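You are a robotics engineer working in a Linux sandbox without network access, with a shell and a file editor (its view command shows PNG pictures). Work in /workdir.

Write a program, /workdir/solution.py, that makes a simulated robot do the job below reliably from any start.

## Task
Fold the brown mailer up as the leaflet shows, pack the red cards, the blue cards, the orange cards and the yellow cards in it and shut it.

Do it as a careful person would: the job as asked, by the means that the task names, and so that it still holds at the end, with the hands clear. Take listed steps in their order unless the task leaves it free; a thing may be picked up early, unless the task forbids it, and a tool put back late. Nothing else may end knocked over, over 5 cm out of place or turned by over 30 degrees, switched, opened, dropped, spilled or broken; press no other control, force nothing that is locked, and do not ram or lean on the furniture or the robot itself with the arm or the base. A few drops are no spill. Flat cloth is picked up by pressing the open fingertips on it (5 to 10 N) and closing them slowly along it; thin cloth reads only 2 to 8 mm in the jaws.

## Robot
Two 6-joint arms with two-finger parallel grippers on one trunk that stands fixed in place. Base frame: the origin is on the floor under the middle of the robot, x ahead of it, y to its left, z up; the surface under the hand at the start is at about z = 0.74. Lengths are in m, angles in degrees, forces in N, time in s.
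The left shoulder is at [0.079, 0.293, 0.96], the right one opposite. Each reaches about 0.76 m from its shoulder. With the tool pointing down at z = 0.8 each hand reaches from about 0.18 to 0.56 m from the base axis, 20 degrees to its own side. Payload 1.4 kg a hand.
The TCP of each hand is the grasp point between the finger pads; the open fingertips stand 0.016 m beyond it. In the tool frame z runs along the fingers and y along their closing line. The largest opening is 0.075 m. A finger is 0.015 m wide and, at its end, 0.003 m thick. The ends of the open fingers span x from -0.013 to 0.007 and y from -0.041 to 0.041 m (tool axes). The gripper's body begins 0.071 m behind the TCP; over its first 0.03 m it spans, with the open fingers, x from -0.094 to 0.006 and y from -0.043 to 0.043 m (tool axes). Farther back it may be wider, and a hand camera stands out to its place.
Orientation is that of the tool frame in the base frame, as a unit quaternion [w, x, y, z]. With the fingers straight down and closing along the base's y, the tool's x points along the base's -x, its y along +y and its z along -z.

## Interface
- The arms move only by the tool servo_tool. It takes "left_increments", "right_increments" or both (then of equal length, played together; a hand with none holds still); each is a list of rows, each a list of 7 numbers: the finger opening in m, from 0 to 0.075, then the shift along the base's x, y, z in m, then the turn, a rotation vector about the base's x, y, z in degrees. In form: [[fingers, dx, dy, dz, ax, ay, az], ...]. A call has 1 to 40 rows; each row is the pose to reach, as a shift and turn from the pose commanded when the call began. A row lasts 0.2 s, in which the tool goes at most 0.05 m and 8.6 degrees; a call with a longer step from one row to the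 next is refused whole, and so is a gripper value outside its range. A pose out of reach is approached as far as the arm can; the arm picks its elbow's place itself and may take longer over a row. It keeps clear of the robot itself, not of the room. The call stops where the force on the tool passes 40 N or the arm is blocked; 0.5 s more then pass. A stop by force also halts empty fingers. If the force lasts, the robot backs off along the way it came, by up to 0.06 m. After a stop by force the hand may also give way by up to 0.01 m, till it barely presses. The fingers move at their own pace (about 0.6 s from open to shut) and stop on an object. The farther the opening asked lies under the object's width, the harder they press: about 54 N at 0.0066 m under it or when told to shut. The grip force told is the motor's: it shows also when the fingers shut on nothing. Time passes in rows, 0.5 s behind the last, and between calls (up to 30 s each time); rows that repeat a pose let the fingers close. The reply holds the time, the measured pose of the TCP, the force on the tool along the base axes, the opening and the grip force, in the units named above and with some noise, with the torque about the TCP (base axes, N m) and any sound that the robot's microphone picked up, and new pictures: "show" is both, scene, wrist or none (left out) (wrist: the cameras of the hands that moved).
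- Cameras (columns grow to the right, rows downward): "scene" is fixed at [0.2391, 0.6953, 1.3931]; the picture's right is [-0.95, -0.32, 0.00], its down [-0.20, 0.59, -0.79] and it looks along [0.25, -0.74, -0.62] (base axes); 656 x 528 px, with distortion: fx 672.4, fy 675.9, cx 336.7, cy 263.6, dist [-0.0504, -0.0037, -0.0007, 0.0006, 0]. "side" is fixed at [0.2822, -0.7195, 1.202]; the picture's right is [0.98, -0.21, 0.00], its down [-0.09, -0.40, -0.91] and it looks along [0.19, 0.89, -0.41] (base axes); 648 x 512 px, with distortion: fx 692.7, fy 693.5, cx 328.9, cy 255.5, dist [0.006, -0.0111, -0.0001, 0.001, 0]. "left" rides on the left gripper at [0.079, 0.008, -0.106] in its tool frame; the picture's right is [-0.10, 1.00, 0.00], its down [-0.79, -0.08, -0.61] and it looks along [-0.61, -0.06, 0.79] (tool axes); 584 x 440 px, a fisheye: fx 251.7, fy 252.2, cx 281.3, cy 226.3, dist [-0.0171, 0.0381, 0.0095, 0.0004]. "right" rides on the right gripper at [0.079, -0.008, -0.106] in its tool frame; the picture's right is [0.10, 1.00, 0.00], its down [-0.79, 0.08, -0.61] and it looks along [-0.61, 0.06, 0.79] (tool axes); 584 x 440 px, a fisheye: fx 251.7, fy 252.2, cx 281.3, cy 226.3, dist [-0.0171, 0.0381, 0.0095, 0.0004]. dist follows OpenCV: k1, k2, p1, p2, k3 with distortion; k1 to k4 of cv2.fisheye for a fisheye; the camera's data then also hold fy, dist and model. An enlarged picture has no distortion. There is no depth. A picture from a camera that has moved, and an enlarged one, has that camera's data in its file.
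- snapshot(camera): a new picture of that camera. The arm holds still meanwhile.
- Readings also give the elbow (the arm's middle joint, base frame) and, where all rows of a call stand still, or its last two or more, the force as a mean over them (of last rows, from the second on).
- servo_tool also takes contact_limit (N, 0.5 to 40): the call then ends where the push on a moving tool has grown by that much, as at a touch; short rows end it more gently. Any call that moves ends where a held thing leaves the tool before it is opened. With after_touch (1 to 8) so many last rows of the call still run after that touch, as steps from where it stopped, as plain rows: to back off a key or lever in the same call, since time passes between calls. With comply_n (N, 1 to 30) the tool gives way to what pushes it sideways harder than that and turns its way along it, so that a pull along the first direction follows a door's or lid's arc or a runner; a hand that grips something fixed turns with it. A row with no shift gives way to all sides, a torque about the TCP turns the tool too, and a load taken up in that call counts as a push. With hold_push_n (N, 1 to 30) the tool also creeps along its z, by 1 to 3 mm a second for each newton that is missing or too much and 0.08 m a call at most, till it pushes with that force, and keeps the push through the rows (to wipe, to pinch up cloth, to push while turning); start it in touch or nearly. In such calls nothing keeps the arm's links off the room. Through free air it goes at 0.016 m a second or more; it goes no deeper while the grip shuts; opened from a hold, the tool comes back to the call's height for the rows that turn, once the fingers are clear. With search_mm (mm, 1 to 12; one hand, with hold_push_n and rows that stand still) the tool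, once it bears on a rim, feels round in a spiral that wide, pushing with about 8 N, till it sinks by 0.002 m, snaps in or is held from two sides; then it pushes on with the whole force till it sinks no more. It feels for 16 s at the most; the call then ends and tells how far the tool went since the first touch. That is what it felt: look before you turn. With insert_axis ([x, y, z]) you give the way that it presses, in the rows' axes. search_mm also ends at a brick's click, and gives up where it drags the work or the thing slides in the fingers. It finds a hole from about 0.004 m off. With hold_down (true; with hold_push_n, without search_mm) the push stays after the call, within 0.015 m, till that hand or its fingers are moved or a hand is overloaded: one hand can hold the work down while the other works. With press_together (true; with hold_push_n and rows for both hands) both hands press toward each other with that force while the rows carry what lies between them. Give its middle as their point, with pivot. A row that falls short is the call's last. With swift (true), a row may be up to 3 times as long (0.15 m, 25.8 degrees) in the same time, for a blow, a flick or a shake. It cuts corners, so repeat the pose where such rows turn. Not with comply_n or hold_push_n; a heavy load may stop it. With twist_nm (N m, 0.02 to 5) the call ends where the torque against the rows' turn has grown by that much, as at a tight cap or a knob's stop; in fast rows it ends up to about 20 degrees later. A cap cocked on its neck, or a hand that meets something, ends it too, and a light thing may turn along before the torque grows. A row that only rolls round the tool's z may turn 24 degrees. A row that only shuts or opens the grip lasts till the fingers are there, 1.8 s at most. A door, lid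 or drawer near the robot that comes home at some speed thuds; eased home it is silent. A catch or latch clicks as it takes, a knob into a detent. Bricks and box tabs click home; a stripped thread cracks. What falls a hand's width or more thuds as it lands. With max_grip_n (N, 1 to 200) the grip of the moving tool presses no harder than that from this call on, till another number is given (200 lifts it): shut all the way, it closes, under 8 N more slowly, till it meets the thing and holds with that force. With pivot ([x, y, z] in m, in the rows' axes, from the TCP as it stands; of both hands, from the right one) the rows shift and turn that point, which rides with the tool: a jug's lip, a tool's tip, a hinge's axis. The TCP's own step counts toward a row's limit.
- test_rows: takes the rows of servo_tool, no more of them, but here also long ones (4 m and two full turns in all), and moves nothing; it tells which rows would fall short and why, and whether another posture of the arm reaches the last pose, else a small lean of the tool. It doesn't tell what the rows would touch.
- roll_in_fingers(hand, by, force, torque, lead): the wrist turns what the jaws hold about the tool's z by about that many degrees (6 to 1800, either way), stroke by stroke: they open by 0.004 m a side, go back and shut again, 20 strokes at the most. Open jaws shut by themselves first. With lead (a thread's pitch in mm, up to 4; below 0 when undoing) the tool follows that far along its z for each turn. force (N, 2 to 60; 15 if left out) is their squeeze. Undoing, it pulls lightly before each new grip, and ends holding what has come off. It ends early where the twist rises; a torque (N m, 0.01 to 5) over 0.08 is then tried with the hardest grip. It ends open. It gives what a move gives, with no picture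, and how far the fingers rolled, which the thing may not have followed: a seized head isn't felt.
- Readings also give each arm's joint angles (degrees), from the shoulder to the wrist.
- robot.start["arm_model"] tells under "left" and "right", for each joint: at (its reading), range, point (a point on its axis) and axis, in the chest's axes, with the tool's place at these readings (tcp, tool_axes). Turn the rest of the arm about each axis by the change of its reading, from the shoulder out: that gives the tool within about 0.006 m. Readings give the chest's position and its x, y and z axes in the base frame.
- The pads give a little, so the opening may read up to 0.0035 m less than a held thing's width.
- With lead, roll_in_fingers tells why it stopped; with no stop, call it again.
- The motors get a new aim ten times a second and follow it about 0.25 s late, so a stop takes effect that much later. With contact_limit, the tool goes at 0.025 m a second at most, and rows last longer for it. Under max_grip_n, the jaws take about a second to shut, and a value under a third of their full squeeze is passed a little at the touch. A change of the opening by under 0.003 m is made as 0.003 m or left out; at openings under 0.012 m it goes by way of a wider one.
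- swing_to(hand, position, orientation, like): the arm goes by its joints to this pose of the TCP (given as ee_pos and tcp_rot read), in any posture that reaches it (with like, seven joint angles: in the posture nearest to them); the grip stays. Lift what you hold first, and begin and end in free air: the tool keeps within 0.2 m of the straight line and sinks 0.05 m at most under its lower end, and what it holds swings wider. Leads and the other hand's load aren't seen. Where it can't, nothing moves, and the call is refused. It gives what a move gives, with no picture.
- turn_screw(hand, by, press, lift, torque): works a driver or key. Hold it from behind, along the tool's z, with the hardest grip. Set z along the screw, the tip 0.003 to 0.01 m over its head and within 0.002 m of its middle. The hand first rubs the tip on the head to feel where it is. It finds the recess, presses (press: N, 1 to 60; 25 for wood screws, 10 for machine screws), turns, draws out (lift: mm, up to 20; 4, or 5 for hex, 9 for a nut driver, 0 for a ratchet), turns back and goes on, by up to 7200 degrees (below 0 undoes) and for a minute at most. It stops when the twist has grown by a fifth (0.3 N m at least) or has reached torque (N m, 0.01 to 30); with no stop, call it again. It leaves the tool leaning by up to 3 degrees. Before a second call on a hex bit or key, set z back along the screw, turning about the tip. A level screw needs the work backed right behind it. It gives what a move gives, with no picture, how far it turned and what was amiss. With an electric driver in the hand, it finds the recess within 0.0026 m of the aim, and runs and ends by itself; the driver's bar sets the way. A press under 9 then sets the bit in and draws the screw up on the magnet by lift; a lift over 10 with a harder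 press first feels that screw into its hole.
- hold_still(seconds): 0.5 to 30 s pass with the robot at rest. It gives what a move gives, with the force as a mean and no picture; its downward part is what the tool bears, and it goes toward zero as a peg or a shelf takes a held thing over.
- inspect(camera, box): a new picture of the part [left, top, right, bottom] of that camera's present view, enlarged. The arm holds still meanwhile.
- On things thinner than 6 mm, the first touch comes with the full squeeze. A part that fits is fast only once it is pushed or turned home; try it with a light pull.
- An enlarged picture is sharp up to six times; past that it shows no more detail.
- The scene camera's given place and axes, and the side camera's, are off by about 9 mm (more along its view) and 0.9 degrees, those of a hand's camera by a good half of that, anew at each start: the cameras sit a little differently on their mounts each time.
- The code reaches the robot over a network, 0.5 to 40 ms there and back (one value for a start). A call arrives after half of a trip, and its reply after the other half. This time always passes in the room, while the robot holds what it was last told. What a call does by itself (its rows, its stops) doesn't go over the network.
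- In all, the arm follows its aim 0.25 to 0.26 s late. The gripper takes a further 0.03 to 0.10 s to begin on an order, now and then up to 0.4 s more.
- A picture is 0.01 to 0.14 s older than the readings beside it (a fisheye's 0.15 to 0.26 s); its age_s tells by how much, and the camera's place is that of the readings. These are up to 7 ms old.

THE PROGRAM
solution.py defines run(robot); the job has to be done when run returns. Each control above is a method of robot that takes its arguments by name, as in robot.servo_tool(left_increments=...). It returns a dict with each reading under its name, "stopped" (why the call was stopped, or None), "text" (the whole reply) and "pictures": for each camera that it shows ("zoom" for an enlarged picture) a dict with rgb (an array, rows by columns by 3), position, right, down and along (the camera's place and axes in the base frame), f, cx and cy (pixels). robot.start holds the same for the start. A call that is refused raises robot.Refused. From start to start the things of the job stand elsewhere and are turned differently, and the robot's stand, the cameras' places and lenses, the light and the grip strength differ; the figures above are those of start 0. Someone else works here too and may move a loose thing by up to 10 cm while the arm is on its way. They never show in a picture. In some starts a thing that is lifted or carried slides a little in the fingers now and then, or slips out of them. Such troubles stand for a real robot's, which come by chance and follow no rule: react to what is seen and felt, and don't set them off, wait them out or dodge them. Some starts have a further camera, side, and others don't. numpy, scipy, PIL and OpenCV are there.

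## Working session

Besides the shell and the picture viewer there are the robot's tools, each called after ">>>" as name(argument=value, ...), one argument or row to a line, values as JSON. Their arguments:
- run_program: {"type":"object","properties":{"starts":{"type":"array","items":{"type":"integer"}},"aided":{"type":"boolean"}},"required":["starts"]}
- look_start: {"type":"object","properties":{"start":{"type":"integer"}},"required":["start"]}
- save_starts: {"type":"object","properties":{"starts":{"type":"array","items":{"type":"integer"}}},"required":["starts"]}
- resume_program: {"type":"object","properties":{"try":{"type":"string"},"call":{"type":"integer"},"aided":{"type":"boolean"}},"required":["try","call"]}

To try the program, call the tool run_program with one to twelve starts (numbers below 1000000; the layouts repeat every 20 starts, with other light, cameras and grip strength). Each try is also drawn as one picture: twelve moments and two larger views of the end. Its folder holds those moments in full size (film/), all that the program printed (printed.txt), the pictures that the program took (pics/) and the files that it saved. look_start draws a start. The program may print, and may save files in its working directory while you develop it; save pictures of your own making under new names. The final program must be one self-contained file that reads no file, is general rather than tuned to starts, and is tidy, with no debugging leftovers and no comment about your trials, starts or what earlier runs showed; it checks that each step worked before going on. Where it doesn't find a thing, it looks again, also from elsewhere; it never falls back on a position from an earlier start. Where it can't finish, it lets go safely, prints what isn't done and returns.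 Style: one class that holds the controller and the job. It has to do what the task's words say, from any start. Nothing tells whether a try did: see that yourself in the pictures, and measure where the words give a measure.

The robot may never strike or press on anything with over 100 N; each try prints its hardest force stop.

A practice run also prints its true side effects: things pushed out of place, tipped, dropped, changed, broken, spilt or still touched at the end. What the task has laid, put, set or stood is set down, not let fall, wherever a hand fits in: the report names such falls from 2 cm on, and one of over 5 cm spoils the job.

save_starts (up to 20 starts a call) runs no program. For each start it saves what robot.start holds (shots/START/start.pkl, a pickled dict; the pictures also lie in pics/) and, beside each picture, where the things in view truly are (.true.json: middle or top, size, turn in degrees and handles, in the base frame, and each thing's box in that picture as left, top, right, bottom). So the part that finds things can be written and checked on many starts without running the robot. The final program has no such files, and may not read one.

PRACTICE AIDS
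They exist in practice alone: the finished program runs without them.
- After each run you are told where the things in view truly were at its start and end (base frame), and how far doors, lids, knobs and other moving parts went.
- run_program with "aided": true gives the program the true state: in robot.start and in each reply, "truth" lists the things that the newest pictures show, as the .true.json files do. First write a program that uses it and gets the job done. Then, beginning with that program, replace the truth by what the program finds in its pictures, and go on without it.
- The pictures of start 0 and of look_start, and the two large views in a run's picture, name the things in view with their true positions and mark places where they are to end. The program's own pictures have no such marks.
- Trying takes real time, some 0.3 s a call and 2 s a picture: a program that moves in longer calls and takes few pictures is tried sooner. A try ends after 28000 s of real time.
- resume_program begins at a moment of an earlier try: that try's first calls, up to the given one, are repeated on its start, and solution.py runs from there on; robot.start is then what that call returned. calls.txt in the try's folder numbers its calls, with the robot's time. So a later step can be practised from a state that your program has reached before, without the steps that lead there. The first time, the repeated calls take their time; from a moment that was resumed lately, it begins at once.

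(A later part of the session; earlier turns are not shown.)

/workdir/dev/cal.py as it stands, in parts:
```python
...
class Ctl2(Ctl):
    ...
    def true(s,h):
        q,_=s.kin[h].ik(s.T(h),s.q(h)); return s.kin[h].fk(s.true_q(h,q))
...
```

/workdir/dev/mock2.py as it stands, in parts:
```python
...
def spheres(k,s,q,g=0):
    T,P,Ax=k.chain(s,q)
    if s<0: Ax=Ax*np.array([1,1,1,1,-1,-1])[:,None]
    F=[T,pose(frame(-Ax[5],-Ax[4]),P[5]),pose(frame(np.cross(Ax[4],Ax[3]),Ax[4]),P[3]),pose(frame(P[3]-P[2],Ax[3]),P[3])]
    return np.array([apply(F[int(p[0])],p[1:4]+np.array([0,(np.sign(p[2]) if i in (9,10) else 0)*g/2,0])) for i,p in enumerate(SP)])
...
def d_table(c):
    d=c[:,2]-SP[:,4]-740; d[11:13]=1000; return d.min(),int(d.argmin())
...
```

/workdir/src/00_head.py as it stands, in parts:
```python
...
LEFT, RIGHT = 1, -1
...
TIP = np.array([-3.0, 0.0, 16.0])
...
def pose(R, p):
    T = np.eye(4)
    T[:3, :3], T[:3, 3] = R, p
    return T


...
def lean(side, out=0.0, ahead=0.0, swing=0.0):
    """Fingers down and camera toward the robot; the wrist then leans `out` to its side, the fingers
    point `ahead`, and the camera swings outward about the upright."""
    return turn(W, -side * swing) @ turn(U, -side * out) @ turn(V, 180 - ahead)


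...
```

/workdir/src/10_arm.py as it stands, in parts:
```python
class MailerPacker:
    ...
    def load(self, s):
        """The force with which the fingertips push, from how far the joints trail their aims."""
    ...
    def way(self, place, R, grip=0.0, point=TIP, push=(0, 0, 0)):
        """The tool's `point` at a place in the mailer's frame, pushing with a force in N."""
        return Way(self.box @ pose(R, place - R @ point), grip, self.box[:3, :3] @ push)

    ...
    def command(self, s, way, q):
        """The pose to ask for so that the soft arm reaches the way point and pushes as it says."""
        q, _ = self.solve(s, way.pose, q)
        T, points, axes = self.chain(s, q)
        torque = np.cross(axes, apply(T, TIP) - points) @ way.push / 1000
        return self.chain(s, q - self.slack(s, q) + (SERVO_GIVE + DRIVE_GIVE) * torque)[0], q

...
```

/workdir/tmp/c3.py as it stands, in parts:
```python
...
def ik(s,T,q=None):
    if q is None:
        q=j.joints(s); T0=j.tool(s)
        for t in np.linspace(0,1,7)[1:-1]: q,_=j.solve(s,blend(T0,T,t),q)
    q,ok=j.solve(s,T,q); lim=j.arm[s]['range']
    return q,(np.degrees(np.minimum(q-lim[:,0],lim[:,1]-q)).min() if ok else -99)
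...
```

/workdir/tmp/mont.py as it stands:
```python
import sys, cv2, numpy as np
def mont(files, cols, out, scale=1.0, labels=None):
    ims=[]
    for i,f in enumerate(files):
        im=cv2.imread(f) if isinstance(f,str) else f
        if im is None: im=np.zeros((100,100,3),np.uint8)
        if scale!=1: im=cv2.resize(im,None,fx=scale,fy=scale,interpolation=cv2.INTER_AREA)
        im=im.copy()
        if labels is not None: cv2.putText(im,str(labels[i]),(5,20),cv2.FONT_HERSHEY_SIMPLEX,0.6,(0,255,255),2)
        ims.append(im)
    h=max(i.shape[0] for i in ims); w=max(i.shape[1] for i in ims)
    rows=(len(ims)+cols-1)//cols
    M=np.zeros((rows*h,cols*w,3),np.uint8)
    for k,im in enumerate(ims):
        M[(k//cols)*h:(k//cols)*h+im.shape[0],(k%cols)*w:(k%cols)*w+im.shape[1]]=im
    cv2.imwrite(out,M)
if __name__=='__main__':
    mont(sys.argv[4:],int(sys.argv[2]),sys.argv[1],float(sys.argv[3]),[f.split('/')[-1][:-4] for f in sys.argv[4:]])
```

View /workdir/tmp/m1.png

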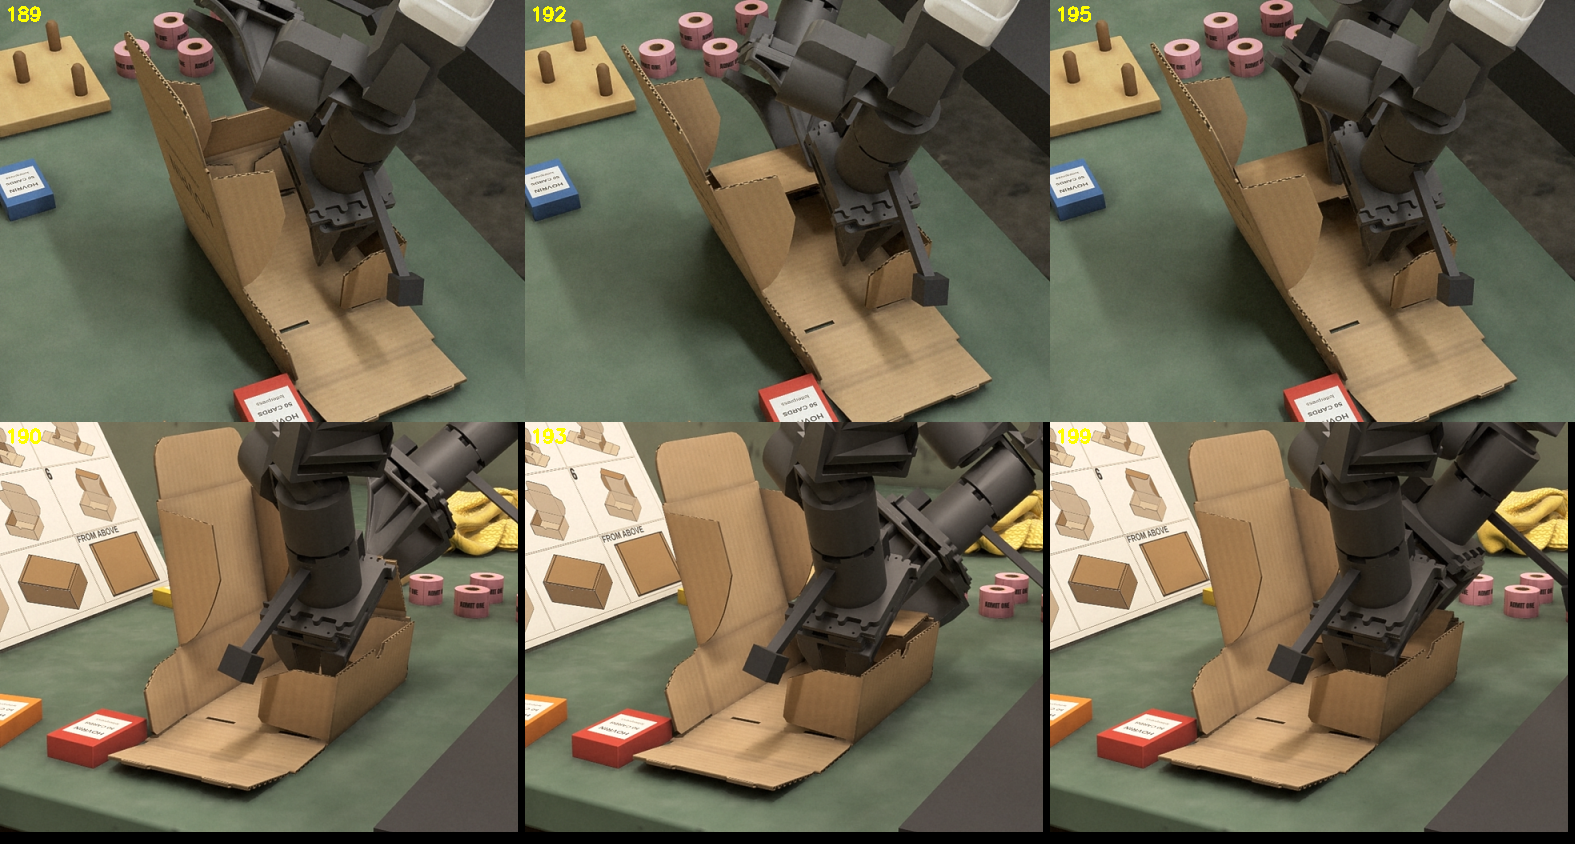

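```bash
cd /workdir; cat > tmp/c4.py <<'E'
import sys; sys.argv=sys.argv[:1]
exec(open('/workdir/tmp/c3.py').read())
s=LEFT
def mg(place,R,push=(0,0,0),g=75):
    w=j.way(np.array(place,float),R,g,TIP,np.array(push,float)); q,a=ik(s,w.pose)
    if a<0: return -9
    T,_=j.command(s,w,q); _,b=ik(s,T,q); return int(min(a,b,d_table(spheres(j,s,q,g))[0]*2))
for bx in (240,280,320,360,400):
    j.box=pose(np.eye(3),[bx,10,741.5]); print('base',bx)
    print('  pinch',{(sw,ah):mg((266,50,0),lean(s,0,ah,sw),(0,0,-22)) for sw in (90,75,60) for ah in (20,35,45)})
    print('  stroke',{(o,ah):mg((286,68,0),lean(s,o,ah),(0,0,2),0) for o in (40,50,58) for ah in (0,15,30)})
E
python3 tmp/c4.py; python3 - <<'E'
import json,glob
for n in (0,1,9,15):
    for f in glob.glob('/workdir/shots/%d/pics/*.true.json'%n):
        d=json.load(open(f))
        for t in (d if isinstance(d,list) else d.get('things',d)):
            if not any(k in t['name'] for k in ('mailer','cards','roll','peg')): print(n,t)
E
python3 tmp/mont.py tmp/m1.png 5 0.5 $(for n in 0 1 2 3 4 5 6 7 8 9 10 11 12 13 14 15 16 17 18 19; do ls shots/$n/pics/*scene.png; done)
```

```text
base 240
  pinch {(90, 20): 39, (90, 35): 49, (90, 45): 24, (75, 20): 45, (75, 35): 59, (75, 45): 24, (60, 20): 49, (60, 35): 62, (60, 45): 24}
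  stroke {(40, 0): 42, (40, 15): 53, (40, 30): 59, (50, 0): 37, (50, 15): 43, (50, 30): 37, (58, 0): 25, (58, 15): 21, (58, 30): 11}
base 280
  pinch {(90, 20): 26, (90, 35): 39, (90, 45): 24, (75, 20): 34, (75, 35): 51, (75, 45): 24, (60, 20): 40, (60, 35): 55, (60, 45): 24}
  stroke {(40, 0): -9, (40, 15): 53, (40, 30): 59, (50, 0): -9, (50, 15): 43, (50, 30): 37, (58, 0): -9, (58, 15): 21, (58, 30): 11}
base 320
  pinch {(90, 20): -9, (90, 35): -9, (90, 45): 24, (75, 20): -9, (75, 35): 39, (75, 45): 24, (60, 20): -9, (60, 35): 46, (60, 45): 24}
  stroke {(40, 0): -9, (40, 15): 42, (40, 30): 56, (50, 0): -9, (50, 15): 42, (50, 30): 37, (58, 0): -9, (58, 15): 21, (58, 30): 11}
base 360
  pinch {(90, 20): -9, (90, 35): -9, (90, 45): -9, (75, 20): -9, (75, 35): -9, (75, 45): 24, (60, 20): -9, (60, 35): 32, (60, 45): 24}
  stroke {(40, 0): -9, (40, 15): -9, (40, 30): 47, (50, 0): -9, (50, 15): -9, (50, 30): 37, (58, 0): -9, (58, 15): -9, (58, 30): 11}
base 400
  pinch {(90, 20): -9, (90, 35): -9, (90, 45): -9, (75, 20): -9, (75, 35): -9, (75, 45): -9, (60, 20): -9, (60, 35): -9, (60, 45): 22}
  stroke {(40, 0): -9, (40, 15): -9, (40, 30): 26, (50, 0): -9, (50, 15): -9, (50, 30): 33, (58, 0): -9, (58, 15): -9, (58, 30): 11}
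```

View /workdir/tmp/m1.png

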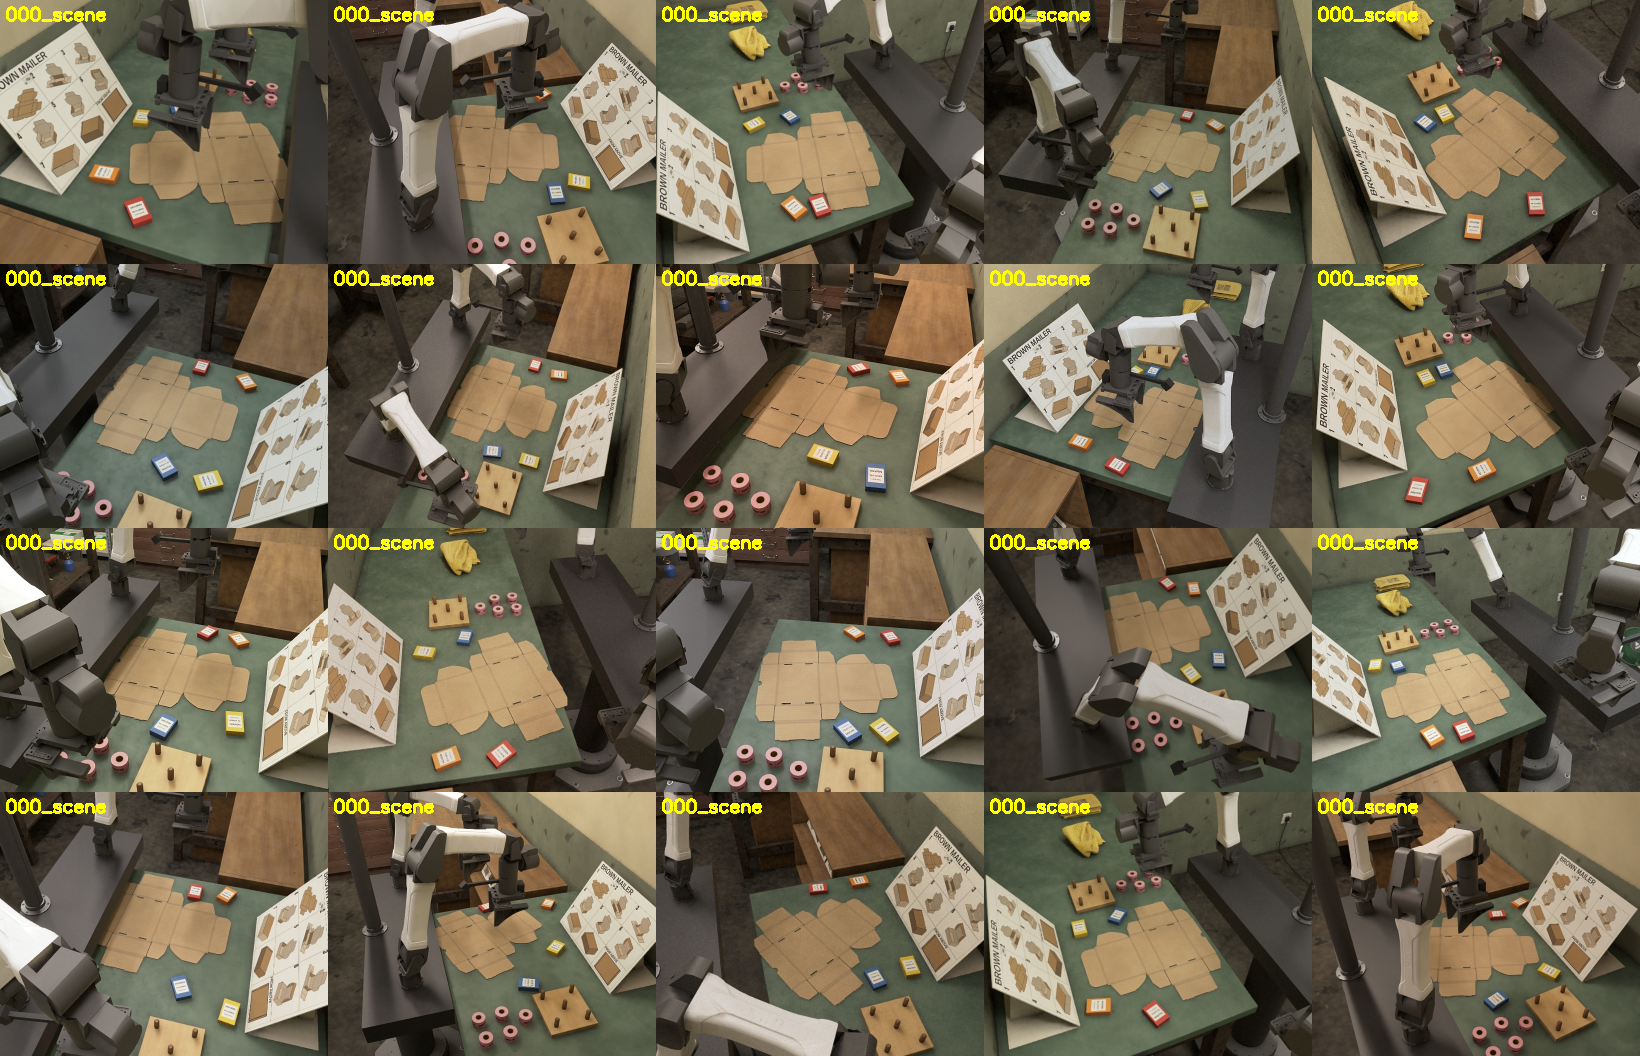

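```bash
cd /workdir; ls; ls src dev tmp | head -120; wc -l src/*.py; cat b.sh; cat src/cfg.json; cat src/00_head.py
```

```text
__pycache__
b.sh
dev
mk.sh
pics
runs
shots
solution.py
src
start0
tmp
dev:
a1.py
a2.py
a3.py
a4.py
a5.py
a6.py
a7.py
base.py
cal.pkl
cal.py
colmodel.pkl
e1.py
e2.py
e3.py
e4.py
e5.py
e6.py
e7.py
e8.py
mock.py
mock2.py
model.py

src:
00_head.py
10_arm.py
30_fold.py
90_dev.py
cfg.json
x1.txt

tmp:
a1.pkl
c1.py
c2.py
c3.py
c4.py
ck_back.pkl
ck_ears.pkl
ck_front.pkl
ck_inner.pkl
ck_lid.pkl
ck_pressed.pkl
ck_slid.pkl
ck_up.pkl
ck_wings.pkl
col2.pkl
env.py
fing.pkl
geo.py
id.pkl
k1.py
k2.py
lay.png
lay.py
log.pkl
m1.png
m2.png
mont.py
pk.py
r1.png
r2.png
rect.py
  146 src/00_head.py
  163 src/10_arm.py
  233 src/30_fold.py
   92 src/90_dev.py
  634 total
#!/bin/bash
# usage: b.sh 'json cfg'
cd /workdir/src && echo "$1" > cfg.json && cat [0-8]*.py 90_dev.py > ../solution.py && python3 -m py_compile ../solution.py
{"cal":14,"resume":["034_start14","ears"],"before":["j.box=pose(np.eye(3),[395,10,741.5]);j.angles.update({(\"wing\",1):88,(\"wing\",-1):88,\"back\":70,\"front\":75,(\"top\",1):10,(\"top\",-1):10,(\"front ear\",1):85,(\"front ear\",-1):85,(\"back ear\",-1):85})"],"steps":["j.locate()","j.hold_side(LEFT)","j.right_walls(RIGHT)","j.park(RIGHT);j.lift_off(LEFT,0);j.locate()","@up","j.angles[\"top\",-1]=10;j.roll_side(RIGHT)"]}
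"""Folds a roll-end mailer, packs four packs of cards in it and shuts it.

Lengths are in mm and angles in degrees, except joint angles (radians). The mailer's frame has its
origin in the middle of the base panel, u toward the lid, v to the left and w up.
"""
from collections import namedtuple

import cv2
import numpy as np
from scipy.optimize import least_squares
from scipy.spatial.transform import Rotation

LEFT, RIGHT = 1, -1
HAND = {LEFT: 'left', RIGHT: 'right'}
JOINTS = [0, 1, 3, 4, 5, 6]
U, V, W = np.eye(3)

SERVO_GIVE = np.radians([0.72, 0.72, 0.72, 5.3, 5.3, 5.3])  # per N m
DRIVE_GIVE = np.radians([0.0, 0.04, 0.14, 0.5, 0.5, 0.5])  # per N m, unseen by the encoders
LINK_WEIGHT = 9.81 * np.array([0.2, 1.47, 0.98, 0.47, 0.40, 0.75])
TIP = np.array([-3.0, 0.0, 16.0])
HALF = 1.5  # half the card's thickness

Way = namedtuple('Way', 'pose grip push')
Panel = namedtuple('Panel', 'parent axis point outline')


def sin(a):
    return np.sin(np.radians(a))


def cos(a):
    return np.cos(np.radians(a))


def unit(v):
    return np.asarray(v, float) / np.linalg.norm(v)


def rot(v):
    return cv2.Rodrigues(np.asarray(v, float))[0]


def turn(axis, angle):
    return rot(np.asarray(axis) * np.radians(angle))


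def rotvec(R):
    return Rotation.from_matrix(R).as_rotvec()


def pose(R, p):
    T = np.eye(4)
    T[:3, :3], T[:3, 3] = R, p
    return T


def inv(T):
    return pose(T[:3, :3].T, -T[:3, :3].T @ T[:3, 3])


def hinge(axis, point, radians):
    R = rot(np.asarray(axis) * radians)
    return pose(R, point - R @ point)


def apply(T, P):
    return np.asarray(P, float) @ T[:3, :3].T + T[:3, 3]


def blend(A, B, t):
    R = rot(t * rotvec(B[:3, :3] @ A[:3, :3].T)) @ A[:3, :3]
    return pose(R, A[:3, 3] + t * (B[:3, 3] - A[:3, 3]))


def lean(side, out=0.0, ahead=0.0, swing=0.0):
    """Fingers down and camera toward the robot; the wrist then leans `out` to its side, the fingers
    point `ahead`, and the camera swings outward about the upright."""
    return turn(W, -side * swing) @ turn(U, -side * out) @ turn(V, 180 - ahead)


def inside(outline, P):
    x, y = P[:, 0, None], P[:, 1, None]
    a, b = outline, np.roll(outline, -1, 0)
    cross = (b[:, 0] - a[:, 0]) * (y - a[:, 1]) / (b[:, 1] - a[:, 1] + 1e-12) + a[:, 0]
    return (((a[:, 1] > y) != (b[:, 1] > y)) & (x < cross)).sum(1) % 2 == 1


def finger_points(grip, which=(1, -1)):
    """Points on the fingers' faces, in the tool's frame."""
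    h = np.r_[np.arange(0, 40, 1.0), np.arange(40, 79, 3.0)][:, None]
    back = np.interp(h, [0, 48, 60, 66], [-9, -50, -72, -92])
    x = back + (3.5 - back) * np.linspace(0, 1, 7)
    thick = np.interp(h, [0, 26, 65], [2.5, 7, 23])
    faces = [np.broadcast_arrays(x, k * (grip / 2 + t), TIP[2] - h) for k in which for t in (0, thick)]
    return np.concatenate([np.stack(f, -1).reshape(-1, 3) for f in faces])


def blank_panels():
    panels = {}

    def add(name, parent, axis, point, outline):
        panels[name] = Panel(parent, axis, np.array(point, float), np.array(outline, float))

    def mirror(points):
        return [(u, -v) for u, v in points][::-1]

    notch = [(-121.7 + 11 * cos(a), 11 * sin(a)) for a in np.linspace(90, -90, 7)]
    corner = [(278 + 20 * cos(a), 57 + 20 * sin(a)) for a in np.linspace(0, 90, 5)] + [(246.6, 77)]
    ear = [(67.3, 90), (120, 90), (117, 126), (104, 148.7), (71, 148.7), (67.3, 145)]
    half = [(61.2, 158.1), (58.5, 213.2), (46, 213.2), (43.5, 216.6), (24, 216.6), (21.5, 213.2)]
    wing = [(124, 82), (240, 82), (224, 130), (177, 130), (160, 122.3), (143, 111), (131, 98)]
    add('base', None, V, (0, 0, 0), [(-64, -93.3), (64, -93.3), (64, 93.3), (-64, 93.3)])
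    add('front', 'base', V, (-64, 0, 0), [(-64, -90), (-64, 90), (-121.7, 90)] + notch + [(-121.7, -90)])
    add('back', 'base', -V, (64, 0, 0), [(64, -90), (122.3, -90), (122.3, 90), (64, 90)])
    add('lid', 'back', -V, (122.3, 0, 0), [(122.3, -82), (246.6, -82), (246.6, 82), (122.3, 82)])
    add('flap', 'lid', -V, (246.6, 0, 0), mirror(corner) + corner)
    for s in HAND:
        for name, parent, v, outline in (
                ('back ear', 'back', 90, ear),
                ('front ear', 'front', 90, [(-u, v) for u, v in ear][::-1]),
                ('outer', 'base', 93.3, [(-65.5, 93.3), (65.5, 93.3), (65.5, 151.3), (-65.5, 151.3)]),
                ('top', ('outer', s), 151.3, [(-61.5, 151.3), (61.5, 151.3), (61.2, 158.1), (-61.2, 158.1)]),
                ('inner', ('top', s), 158.1, half + [(-u, v) for u, v in half][::-1]),
                ('wing', 'lid', 82, wing)):
            add((name, s), parent, s * U, (0, s * v, 0), outline if s > 0 else mirror(outline))
    return panels


PANELS = blank_panels()
SLOTS = [np.array([(a * 20.5, b * 83.7), (a * 47, b * 83.7), (a * 47, b * 88.3), (a * 20.5, b * 88.3)])
         for a in (1, -1) for b in (1, -1)]


def panel_poses(angles):
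    """Where each panel's flat coordinates lie in the mailer's frame, for these crease angles."""
    poses = {None: np.eye(4)}
    for name, p in PANELS.items():
        poses[name] = poses[p.parent] @ hinge(p.axis, p.point, np.radians(angles.get(name, 0)))
    return poses


class Setback(Exception):
    """A step did not work and trying again did not help."""
```

```bash
cd /workdir; cat src/10_arm.py
```

```text
class MailerPacker:
    def __init__(self, robot):
        self.robot = robot
        self.reading = robot.start
        self.arm = {s: self.load_arm(s) for s in HAND}
        self.trim = {s: np.zeros(12) for s in HAND}
        self.aim = {s: self.read_pose(s) for s in HAND}
        self.goal = {s: Way(self.tool(s), 1000 * self.reading[HAND[s] + '_grip_width'], np.zeros(3)) for s in HAND}
        self.box = np.eye(4)
        self.angles = {}
        self.heard = []

    # ---- Kinematics ----

    def load_arm(self, s):
        start = self.robot.start
        model = start['arm_model'][HAND[s]]
        chest = pose(np.array(start['chest axes']).T, 1000 * np.array(start['chest position']))
        axes = Rotation.from_matrix(np.array(model['tool_axes']).T).as_matrix()
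        return dict(at=np.radians(model['at'])[JOINTS], range=np.radians(model['range'])[JOINTS],
                    point=apply(chest, 1000 * np.array(model['point'])[JOINTS]),
                    axis=np.array([unit(model['axis'][i]) for i in JOINTS]) @ chest[:3, :3].T,
                    tool=chest @ pose(axes, 1000 * np.array(model['tcp'])))

    def chain(self, s, q):
        """The tool's pose, and a point on and the axis of each joint."""
        arm, T, points, axes = self.arm[s], np.eye(4), [], []
        for point, axis, angle in zip(arm['point'], arm['axis'], q - arm['at']):
            points.append(T[:3, :3] @ point + T[:3, 3])
            axes.append(T[:3, :3] @ axis)
            T = T @ hinge(axis, point, angle)
        return T @ arm['tool'], np.array(points), np.array(axes)

    def solve(self, s, target, q):
        """The joint angles near q that put the tool at the target, and whether they do."""
        q = np.array(q, float)
        for _ in range(50):
            T, points, axes = self.chain(s, q)
            error = np.r_[(target[:3, 3] - T[:3, 3]) / 1000, rotvec(target[:3, :3] @ T[:3, :3].T)]
            if np.abs(error).max() < 2e-5:
                break
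            J = np.vstack([np.cross(axes, T[:3, 3] - points).T / 1000, axes.T])
            step = np.linalg.solve(J.T @ J + 1e-5 * np.eye(6), J.T @ error)
            q += step * min(1, 0.4 / np.abs(step).max())
        return q, np.abs(error).max() < 1e-3

    def weight_torque(self, s, q):
        T, P, axes = self.chain(s, q)
        centres = np.array([P[1], *(P[1:5] + P[2:6]) / 2, apply(T, [-35, 0, -100])])
        arms = np.array([LINK_WEIGHT[i:] @ (centres[i:] - P[i]) for i in range(6)]) / 1000
        return axes[:, 1] * arms[:, 0] - axes[:, 0] * arms[:, 1]

    def slack(self, s, q):
        """How far the joints truly lie from their readings."""
        return self.trim[s][:6] + (DRIVE_GIVE + self.trim[s][6:]) * self.weight_torque(s, q)

    def read_pose(self, s):
        w, x, y, z = self.reading[HAND[s] + '_tcp_rot']
        return pose(Rotation.from_quat([x, y, z, w]).as_matrix(), 1000 * np.array(self.reading[HAND[s] + '_ee_pos']))

    def joints(self, s):
        return self.solve(s, self.read_pose(s), np.radians(self.reading[HAND[s] + '_joint angles'])[JOINTS])[0]

    def tool(self, s):
        q = self.joints(s)
        return self.chain(s, q + self.slack(s, q))[0]

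    def tip(self, s, point=TIP):
        return apply(inv(self.box) @ self.tool(s), point)

    def load(self, s):
        """The force with which the fingertips push, from how far the joints trail their aims."""
        q = self.joints(s)
        T, points, axes = self.chain(s, q)
        levers = np.cross(axes, apply(T, TIP) - points) / 1000
        weights = 1 / np.array([3, 3, 3, 1, 1, 1])
        torque = (self.solve(s, self.aim[s], q)[0] - q) / SERVO_GIVE
        return self.box[:3, :3].T @ np.linalg.lstsq(levers * weights[:, None], torque * weights, rcond=None)[0]

    def opening(self, s):
        return 1000 * self.reading[HAND[s] + '_grip_width']

    # ---- Motion ----

    def way(self, place, R, grip=0.0, point=TIP, push=(0, 0, 0)):
        """The tool's `point` at a place in the mailer's frame, pushing with a force in N."""
        return Way(self.box @ pose(R, place - R @ point), grip, self.box[:3, :3] @ push)

    def shifted(self, way, shift=(0, 0, 0), grip=None, push=(0, 0, 0)):
        R = self.box[:3, :3]
        return Way(pose(way.pose[:3, :3], way.pose[:3, 3] + R @ shift), way.grip if grip is None else grip, R @ push)

    def command(self, s, way, q):
        """The pose to ask for so that the soft arm reaches the way point and pushes as it says."""
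        q, _ = self.solve(s, way.pose, q)
        T, points, axes = self.chain(s, q)
        torque = np.cross(axes, apply(T, TIP) - points) @ way.push / 1000
        return self.chain(s, q - self.slack(s, q) + (SERVO_GIVE + DRIVE_GIVE) * torque)[0], q

    def move(self, paths, speed=120.0, rest=0, **options):
        """Runs the hands' way points side by side at a speed in mm/s; tells whether all were reached."""
        paths = {s: [self.goal[s]] + (p if isinstance(p, list) else [p]) for s, p in paths.items()}
        rows = {s: [] for s in paths}
        q = {s: self.joints(s) for s in paths}
        for i in range(1, max(map(len, paths.values()))):
            legs = {s: (p[min(i - 1, len(p) - 1)], p[min(i, len(p) - 1)]) for s, p in paths.items()}
            count = max(self.row_count(a, b, speed) for a, b in legs.values())
            for s, (a, b) in legs.items():
                for t in np.arange(1, count + 1) / count:
                    way = Way(blend(a.pose, b.pose, t), a.grip + t * (b.grip - a.grip), a.push + t * (b.push - a.push))
                    aim, q[s] = self.command(s, way, q[s])
                    rows[s].append((aim, way.grip))
        for s in paths:
            rows[s] += rows[s][-1:] * rest
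            self.goal[s] = paths[s][-1]
        return self.play(rows, options)

    @staticmethod
    def row_count(a, b, speed):
        shift = np.linalg.norm(b.pose[:3, 3] - a.pose[:3, 3]) + 2 * np.linalg.norm(b.push - a.push)
        angle = np.degrees(np.linalg.norm(rotvec(b.pose[:3, :3] @ a.pose[:3, :3].T)))
        return max(1, int(np.ceil(max(5 * shift / speed, angle / min(7, speed / 8), 1.5 * abs(b.grip - a.grip) / speed))))

    def play(self, rows, options):
        rows = self.limit_steps(rows)
        for first in range(0, len(next(iter(rows.values()))), 40):
            increments = {}
            for s, path in rows.items():
                start, part = self.aim[s], path[first:first + 40]
                increments[HAND[s] + '_increments'] = [
                    np.r_[np.clip(grip, 0, 75) / 1000, (T[:3, 3] - start[:3, 3]) / 1000,
                          np.degrees(rotvec(T[:3, :3] @ start[:3, :3].T))].tolist() for T, grip in part]
                self.aim[s] = part[-1][0]
            self.reading = self.robot.servo_tool(**increments, **options)
            text = self.reading['text']
            self.heard += [line for line in text.split('\n') if 'click' in line]
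            if self.reading['stopped'] or 'short by' in text:
                for s in rows:
                    self.aim[s] = self.read_pose(s)
                    self.goal[s] = Way(self.tool(s), self.goal[s].grip, np.zeros(3))
                return False
        return True

    def limit_steps(self, rows):
        """Splits the rows that are longer than the robot takes."""
        last, split = {s: self.aim[s] for s in rows}, {s: [] for s in rows}
        for row in zip(*rows.values()):
            steps = [inv(last[s]) @ T for s, (T, _) in zip(rows, row)]
            count = int(max(max(np.linalg.norm(D[:3, 3]) / 45, np.linalg.norm(rotvec(D[:3, :3])) / 0.14) for D in steps)) + 1
            for s, (T, grip) in zip(rows, row):
                split[s] += [(blend(last[s], T, (i + 1) / count), grip) for i in range(count)]
                last[s] = T
        return split

    def against(self, angles, panel, spot, R, grip=0.0, finger=(1, -1), gap=0.0):
        """The way point with the fingertip behind a spot of a panel's outer face, as deep as lets the
        finger just touch the panel."""
        T = panel_poses(angles)[panel]
        point = TIP + V * np.mean(finger) * grip / 2
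        points = (finger_points(grip, finger) - point) @ R.T @ T[:3, :3] + [*spot, 0]
        depth = points[inside(PANELS[panel].outline, points), 2].max(initial=0)
        return self.way(apply(T, [*spot, -HALF - depth - gap]), R, grip, point)
```

```bash
cd /workdir; cat src/30_fold.py
```

```text
    # ---- Holding ----

    def place(self, way):
        return apply(inv(self.box) @ way.pose, TIP)

    def route(self, s, way, height, wide=None):
        """Way points that rise to a height, go round the mailer that wide, and come down to the way point."""
        ways = [self.shifted(w, max(0, height - self.place(w)[2]) * W) for w in (self.goal[s], way)]
        if wide:
            ways[1:1] = [self.shifted(w, max(0, wide - s * self.place(w)[1]) * s * V) for w in ways]
        return ways + [way]

    def hold_down(self, s, spot, R, span=0, slant=20, force=20.0):
        way = self.way([*spot, HALF], R, span, TIP + 6 * U)
        self.move({s: self.route(s, self.shifted(way, 16 * W - slant * U), 75) + [self.shifted(way, 9 * W)]})
        self.move({s: [way, self.shifted(way, push=-force * W)]}, speed=60)

    def lift_off(self, s, slant=12):
        here = self.shifted(self.goal[s])
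        self.move({s: [here, here, self.shifted(here, 12 * W)]}, speed=80)
        above = self.shifted(here, 75 * W - slant * U)
        self.move({s: [self.shifted(here, 18 * W - slant * U), above, self.shifted(above, max(0, 130 - s * self.place(here)[1]) * s * V)]})

    def park(self, *hands, height=85):
        self.move({s: self.route(s, self.way((-10, s * 235, 110), lean(s, 20, 15)), height, 200) for s in hands})

    # ---- Creasing ----

    def pinch_up(self, s, edge, inward, R, length, force, angle=32):
        """Raises a flat panel with one hand: one fingertip presses on the card beyond the crease while
        the other squeezes the panel's edge and rolls it up. Tells whether the edge stayed on the pad."""
        across, axis = V * np.sign(inward @ R[:, 1]), np.cross(W, inward)
        foot = edge + 70 * inward + HALF * W

        def reach(a):
            return foot - edge - length * ((1 - cos(a)) * inward + sin(a) * W) + HALF * W

        def at(a, grip, push=0.0, more=0):
            d = reach(a)
            roll = np.degrees(np.arctan2(-d[2], d @ inward)) + more
            span = 75 if grip == 75 else np.linalg.norm(d)
            return self.way(foot, turn(axis, roll) @ R, grip, TIP + 6 * U + across * span / 2, -push * W)

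        self.move({s: self.route(s, self.shifted(at(0, 75), 10 * W), 0 if self.goal[s].grip == 75 else 75)})
        self.move({s: [at(0, 75), at(0, 75, force)]}, speed=50, rest=1)
        self.move({s: at(0, 20, force)}, speed=400, rest=7, max_grip_n=0.65 * force)
        first = self.opening(s)
        if first > length:
            self.move({s: [at(a, 20, force, 5) for a in np.linspace(0, angle, 5)[1:]]}, speed=50, rest=1)
        held = self.opening(s) > length - 6
        self.note('pinch', first, self.opening(s), self.tip(s, TIP + 6 * U - across * self.opening(s) / 2)[2])
        self.move({s: self.goal[s]._replace(grip=75)}, speed=400, rest=3, max_grip_n=200)
        loose = self.shifted(self.goal[s])
        self.move({s: [loose, self.shifted(loose, 12 * W - 6 * inward), self.shifted(at(0, 75), 40 * W - 8 * inward)]}, speed=80)
        return held

    def pad_arc(self, crease, inward, R, length, angles, push=0.0, bite=13):
        """Way points of a finger pad that folds a panel: first by its edge, then by its face."""
        pad = TIP - V * 20 * np.sign(inward @ R[:, 1])
        slope = np.degrees(np.arcsin(inward @ R[:, 2]))
        ways = []
        for a in angles:
            along, normal = sin(a) * W - cos(a) * inward, -sin(a) * inward - cos(a) * W
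            reach = bite * (sin(slope) * inward - cos(slope) * W if a < 90 - slope else -along)
            place = crease + length * along + HALF * normal + reach
            force = push * np.interp(a, [12, 40], [0, 1])
            ways.append(self.way(place + max(0, 2 - place[2]) * W, R, 40, pad, -force * normal))
        return ways

    def fold_over(self, s, line, inward, length, R, hold, most, push, dwell=0):
        """Gets a pad under a panel's raised edge and folds the panel over while the other hand holds."""
        arc = self.pad_arc(line, inward, R, length, np.linspace(12, most, 15), push)
        self.move({s: self.route(s, self.shifted(arc[0], 25 * W - 18 * inward), 45) + [self.shifted(arc[0], 4 * W - 10 * inward)]}, speed=90)
        self.hold_down(-s, *hold)
        self.move({s: [self.shifted(arc[0], -6 * inward)] + arc}, speed=50, rest=3)
        self.peek('pressed')
        self.dwell(dwell)
        back = self.pad_arc(line, inward, R, length, np.linspace(most, 60, 7))
        self.move({s: back + [self.shifted(back[-1], 48 * W - 8 * inward)]}, speed=80)
        self.lift_off(-s)

    def dwell(self, seconds):
        """Card that is held folded springs back less."""
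        for _ in range(round(seconds / 30)):
            self.reading = self.robot.hold_still(seconds=30)

    def lift_panel(self, s, *pinch):
        if not any(self.pinch_up(s, *pinch) for _ in range(4)):
            raise Setback('a panel could not be lifted off the table')

    def crease_wing(self, s):
        self.lift_panel(s, np.array([200, s * 130, 0]), -s * V, lean(s, 0, 33), 48, 20)
        self.locate('pinched')
        self.fold_over(s, np.array([200, s * 82, 0]), -s * V, 48, lean(s, 20, 33), ((200, -s * 45), lean(-s, 25, 30)), 174, 4.5)
        self.angles['wing', s] = 90
        self.peek('wing')

    def lift_side(self, s):
        self.lift_panel(s, np.array([0, s * 213.2, 0]), -s * V, lean(s, 0, 15), 61, 20, 36)
        self.angles['top', s] = 13
        self.park(s)

    def crease_front_wall(self, s):
        self.lift_panel(s, np.array([-121.7, s * 40, 0]), U, lean(s, 0, 20, 90), 57.7, 26, 36)
        self.locate('pinched')
        self.fold_over(s, np.array([-64, s * 22, 0]), U, 57.7, lean(s, -18, 38, 90), ((30, -s * 26), lean(-s, 0, 38, 90), 36, 20, 25), 143, 6, 120)
        self.angles['front'] = 86
        self.peek('front wall')

    def swing_lid(self, s):
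        """Draws the lid up by a wing, so that a finger can get under it."""
        self.hold_down(-s, (-10, -s * 55), lean(-s, 35, 0), force=28)

        def at(a, grip, up=24):
            T = panel_poses({'back': a, ('wing', s): 86})['wing', s]
            return self.way(apply(T, (200, s * (82 + up), 0)), lean(s, 0, 25 + a / 4), grip, np.zeros(3))

        self.move({s: self.route(s, at(0, 36, 34), 90)})
        self.move({s: at(0, 0, 34)}, speed=60, rest=4, max_grip_n=10)
        self.note('wing grip', self.opening(s))
        self.move({s: [at(a, 0, 34) for a in np.linspace(0, 84, 12)]}, speed=70, rest=2)
        self.peek('swung')
        self.move({s: [at(a, 0, 34) for a in np.linspace(84, 40, 6)]}, speed=90)
        self.move({s: at(40, 36, 34)}, speed=60, rest=2, max_grip_n=200)
        self.move({s: at(40, 36, 85)})
        self.angles['back'] = 32
        self.lift_off(-s)
        self.peek('lid')

    def slide(self, target):
        """Pushes the blank over the table with both fingertips on its base."""
        spots = {s: self.way((-15, s * 70, HALF), lean(s, 30, -5)) for s in HAND}
        self.move({s: self.route(s, self.shifted(spots[s], 9 * W), 75) for s in HAND})
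        self.move({s: [spots[s], self.shifted(spots[s], push=-5 * W)] for s in HAND}, speed=40, rest=1)
        shift = target @ inv(self.box)
        ends = {s: shift @ spots[s].pose for s in HAND}
        drag = {s: 2 * unit(ends[s][:3, 3] - spots[s].pose[:3, 3] + 1e-6) - 5 * W for s in HAND}
        self.move({s: Way(ends[s], 0, drag[s]) for s in HAND}, speed=50, rest=1)
        self.box = target
        self.move({s: [Way(ends[s], 0, 0 * W), self.shifted(Way(ends[s], 0, 0 * W), 75 * W)] for s in HAND}, speed=80)

    def sweep(self, crease, angle, panel, spot, R, push=0.0, gap=0.0, grip=0.0, finger=(1, -1)):
        """The way point that pushes a panel with a crease at that angle."""
        shape = {**self.angles, crease: angle}
        way = self.against(shape, panel, spot, R, grip, finger, gap)
        return self.shifted(way, push=push * panel_poses(shape)[panel][:3, 2])

    def hold_side(self, s, u=-10):
        self.hold_down(s, (u, s * 132), lean(s, 0, 38, 90), 30, slant=0, force=22)

    def crease_back_wall(self, s, most=143, dwell=120):
        self.hold_side(-s)

        def at(a, push=0.0, gap=0.0):
            spot = np.interp(a, [25, 70], [190, 140]), s * np.interp(a, [25, 70], [70, 64])
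            return self.sweep('back', a, 'lid', spot, lean(s, 45, np.interp(a, [25, 90], [15, 0])), push, gap)

        first = self.angles['back']
        start = at(first - 2, gap=4)
        self.move({s: self.route(s, self.shifted(start, 40 * s * V + 12 * W), 75, 175)})
        self.move({s: [start] + [at(a, np.interp(a - first, [0, 30], [0, 3.8])) for a in np.linspace(first, most, 12)]}, speed=50, rest=3)
        self.peek('pressed')
        self.dwell(dwell)
        back = [at(a) for a in np.linspace(most, 0.45 * most, 7)]
        self.move({s: back + [self.shifted(back[-1], 60 * s * V + 45 * W)]}, speed=80)
        self.angles['back'] = 0.6 * most
        self.peek('back wall')

    def crease_ear(self, s, end, most=140, dwell=60):
        """Folds an ear in past the right angle; `end` is 1 at the back and -1 at the front."""
        name = ('back ear' if end > 0 else 'front ear', s)

        def at(a, push=0.0, gap=0.0):
            R = lean(s, 52, 32) if end > 0 else lean(s, np.interp(a, [100, 140], [-12, 0]), 38, 90)
            return self.sweep(name, a, name, (end * 87, s * 135), R, push, gap)

        first = self.angles.get(name, 0)
        start = at(first, gap=12)
        self.move({s: self.route(s, self.shifted(start, 30 * s * V + 25 * W), 85, 175) + [start]})
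        self.move({s: [at(a, np.interp(a - first, [0, 30], [0, 1.8])) for a in np.linspace(first, most, 12)]}, speed=50, rest=3)
        self.peek('pressed')
        self.dwell(dwell)
        back = [at(a) for a in np.linspace(most, 65, 6)]
        self.move({s: back + [self.shifted(back[-1], 45 * s * V + 25 * W)]}, speed=80)
        self.angles[name] = 82
        self.peek('ear')

    def right_walls(self, s):
        """Pushes the end walls a little past upright, so that they stop as upright as they can."""
        for name, panel, spot, R in (('back', 'lid', (140, s * 64), lean(s, 45, 0)), ('front', 'front', (-108, s * 50), lean(s, -12, 30, 90))):
            start = self.sweep(name, 58, panel, spot, R, gap=3)
            aside = 55 * s * V + 20 * W
            self.move({s: self.route(s, self.shifted(start, aside if name == 'back' else 30 * W), 85, 175) + [start]})
            self.move({s: [self.sweep(name, a, panel, spot, R, push) for a, push in ((75, 0), (93, 2))]}, speed=50, rest=8)
            self.move({s: [start, self.shifted(start, aside if name == 'back' else 30 * W)]}, speed=80)
            self.angles[name] = 85

    def roll_side(self, s):
        """Raises a side wall against the ears, rolls its inner half over them and pinches it home."""
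        self.hold_down(-s, (-26, -s * 22), lean(-s, -6, 30, 90), 16, slant=0, force=18)
        u, inner = -22, ('inner', s)

        def at(outer, top, last=0.0, push=0.0, gap=0.0):
            shape = {('outer', s): outer, ('top', s): top, inner: last}
            spot = u, s * np.interp(outer, [0, 30], [206, 198])
            roll = np.interp(last, [0, 90], [38, 0]) + np.interp(outer, [0, 40], [8, 0])
            if last:
                grip = (96 - s * apply(panel_poses(shape)[inner], [*spot, -HALF])[1]) / cos(roll)
            else:
                grip = np.interp(outer + top, [60, 130], [0, 63])
            way = self.against(shape, inner, spot, lean(s, roll, 36), grip, (-s,), gap)
            return self.shifted(way, push=push * panel_poses(shape)[inner][:3, 2])

        bent = self.angles['top', s]
        start = at(0, bent, gap=2)
        self.move({s: self.route(s, self.shifted(start, 22 * s * V + 6 * W), 85, 200)})
        rise = [at(a, bent + min(a, 8), push=min(a / 8, 2.2)) for a in np.linspace(0, 90, 10)]
        self.move({s: [start] + rise}, speed=50)
        self.peek('raised')
        self.move({s: [at(90, a, push=4) for a in np.linspace(bent + 15, 90, 6)]}, speed=50)
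        self.peek('over')
        self.move({s: [at(90, 90, a, push=np.interp(a, [45, 90], [4, 0])) for a in np.linspace(10, 90, 9)]}, speed=40, max_grip_n=25)
        self.peek('down')
        self.move({s: self.goal[s]._replace(grip=0)}, speed=40, rest=5)
        self.note('pinched', self.opening(s), self.heard)
        self.peek('home')
        self.move({s: self.goal[s]._replace(grip=30)}, speed=200, rest=3, max_grip_n=200)
        self.move({s: self.shifted(self.goal[s], 65 * W - 20 * U)}, speed=80)
        self.angles.update({('outer', s): 90, ('top', s): 90, inner: 90})
        self.park(s)
        self.lift_off(-s, slant=0)
        self.peek('side')
```

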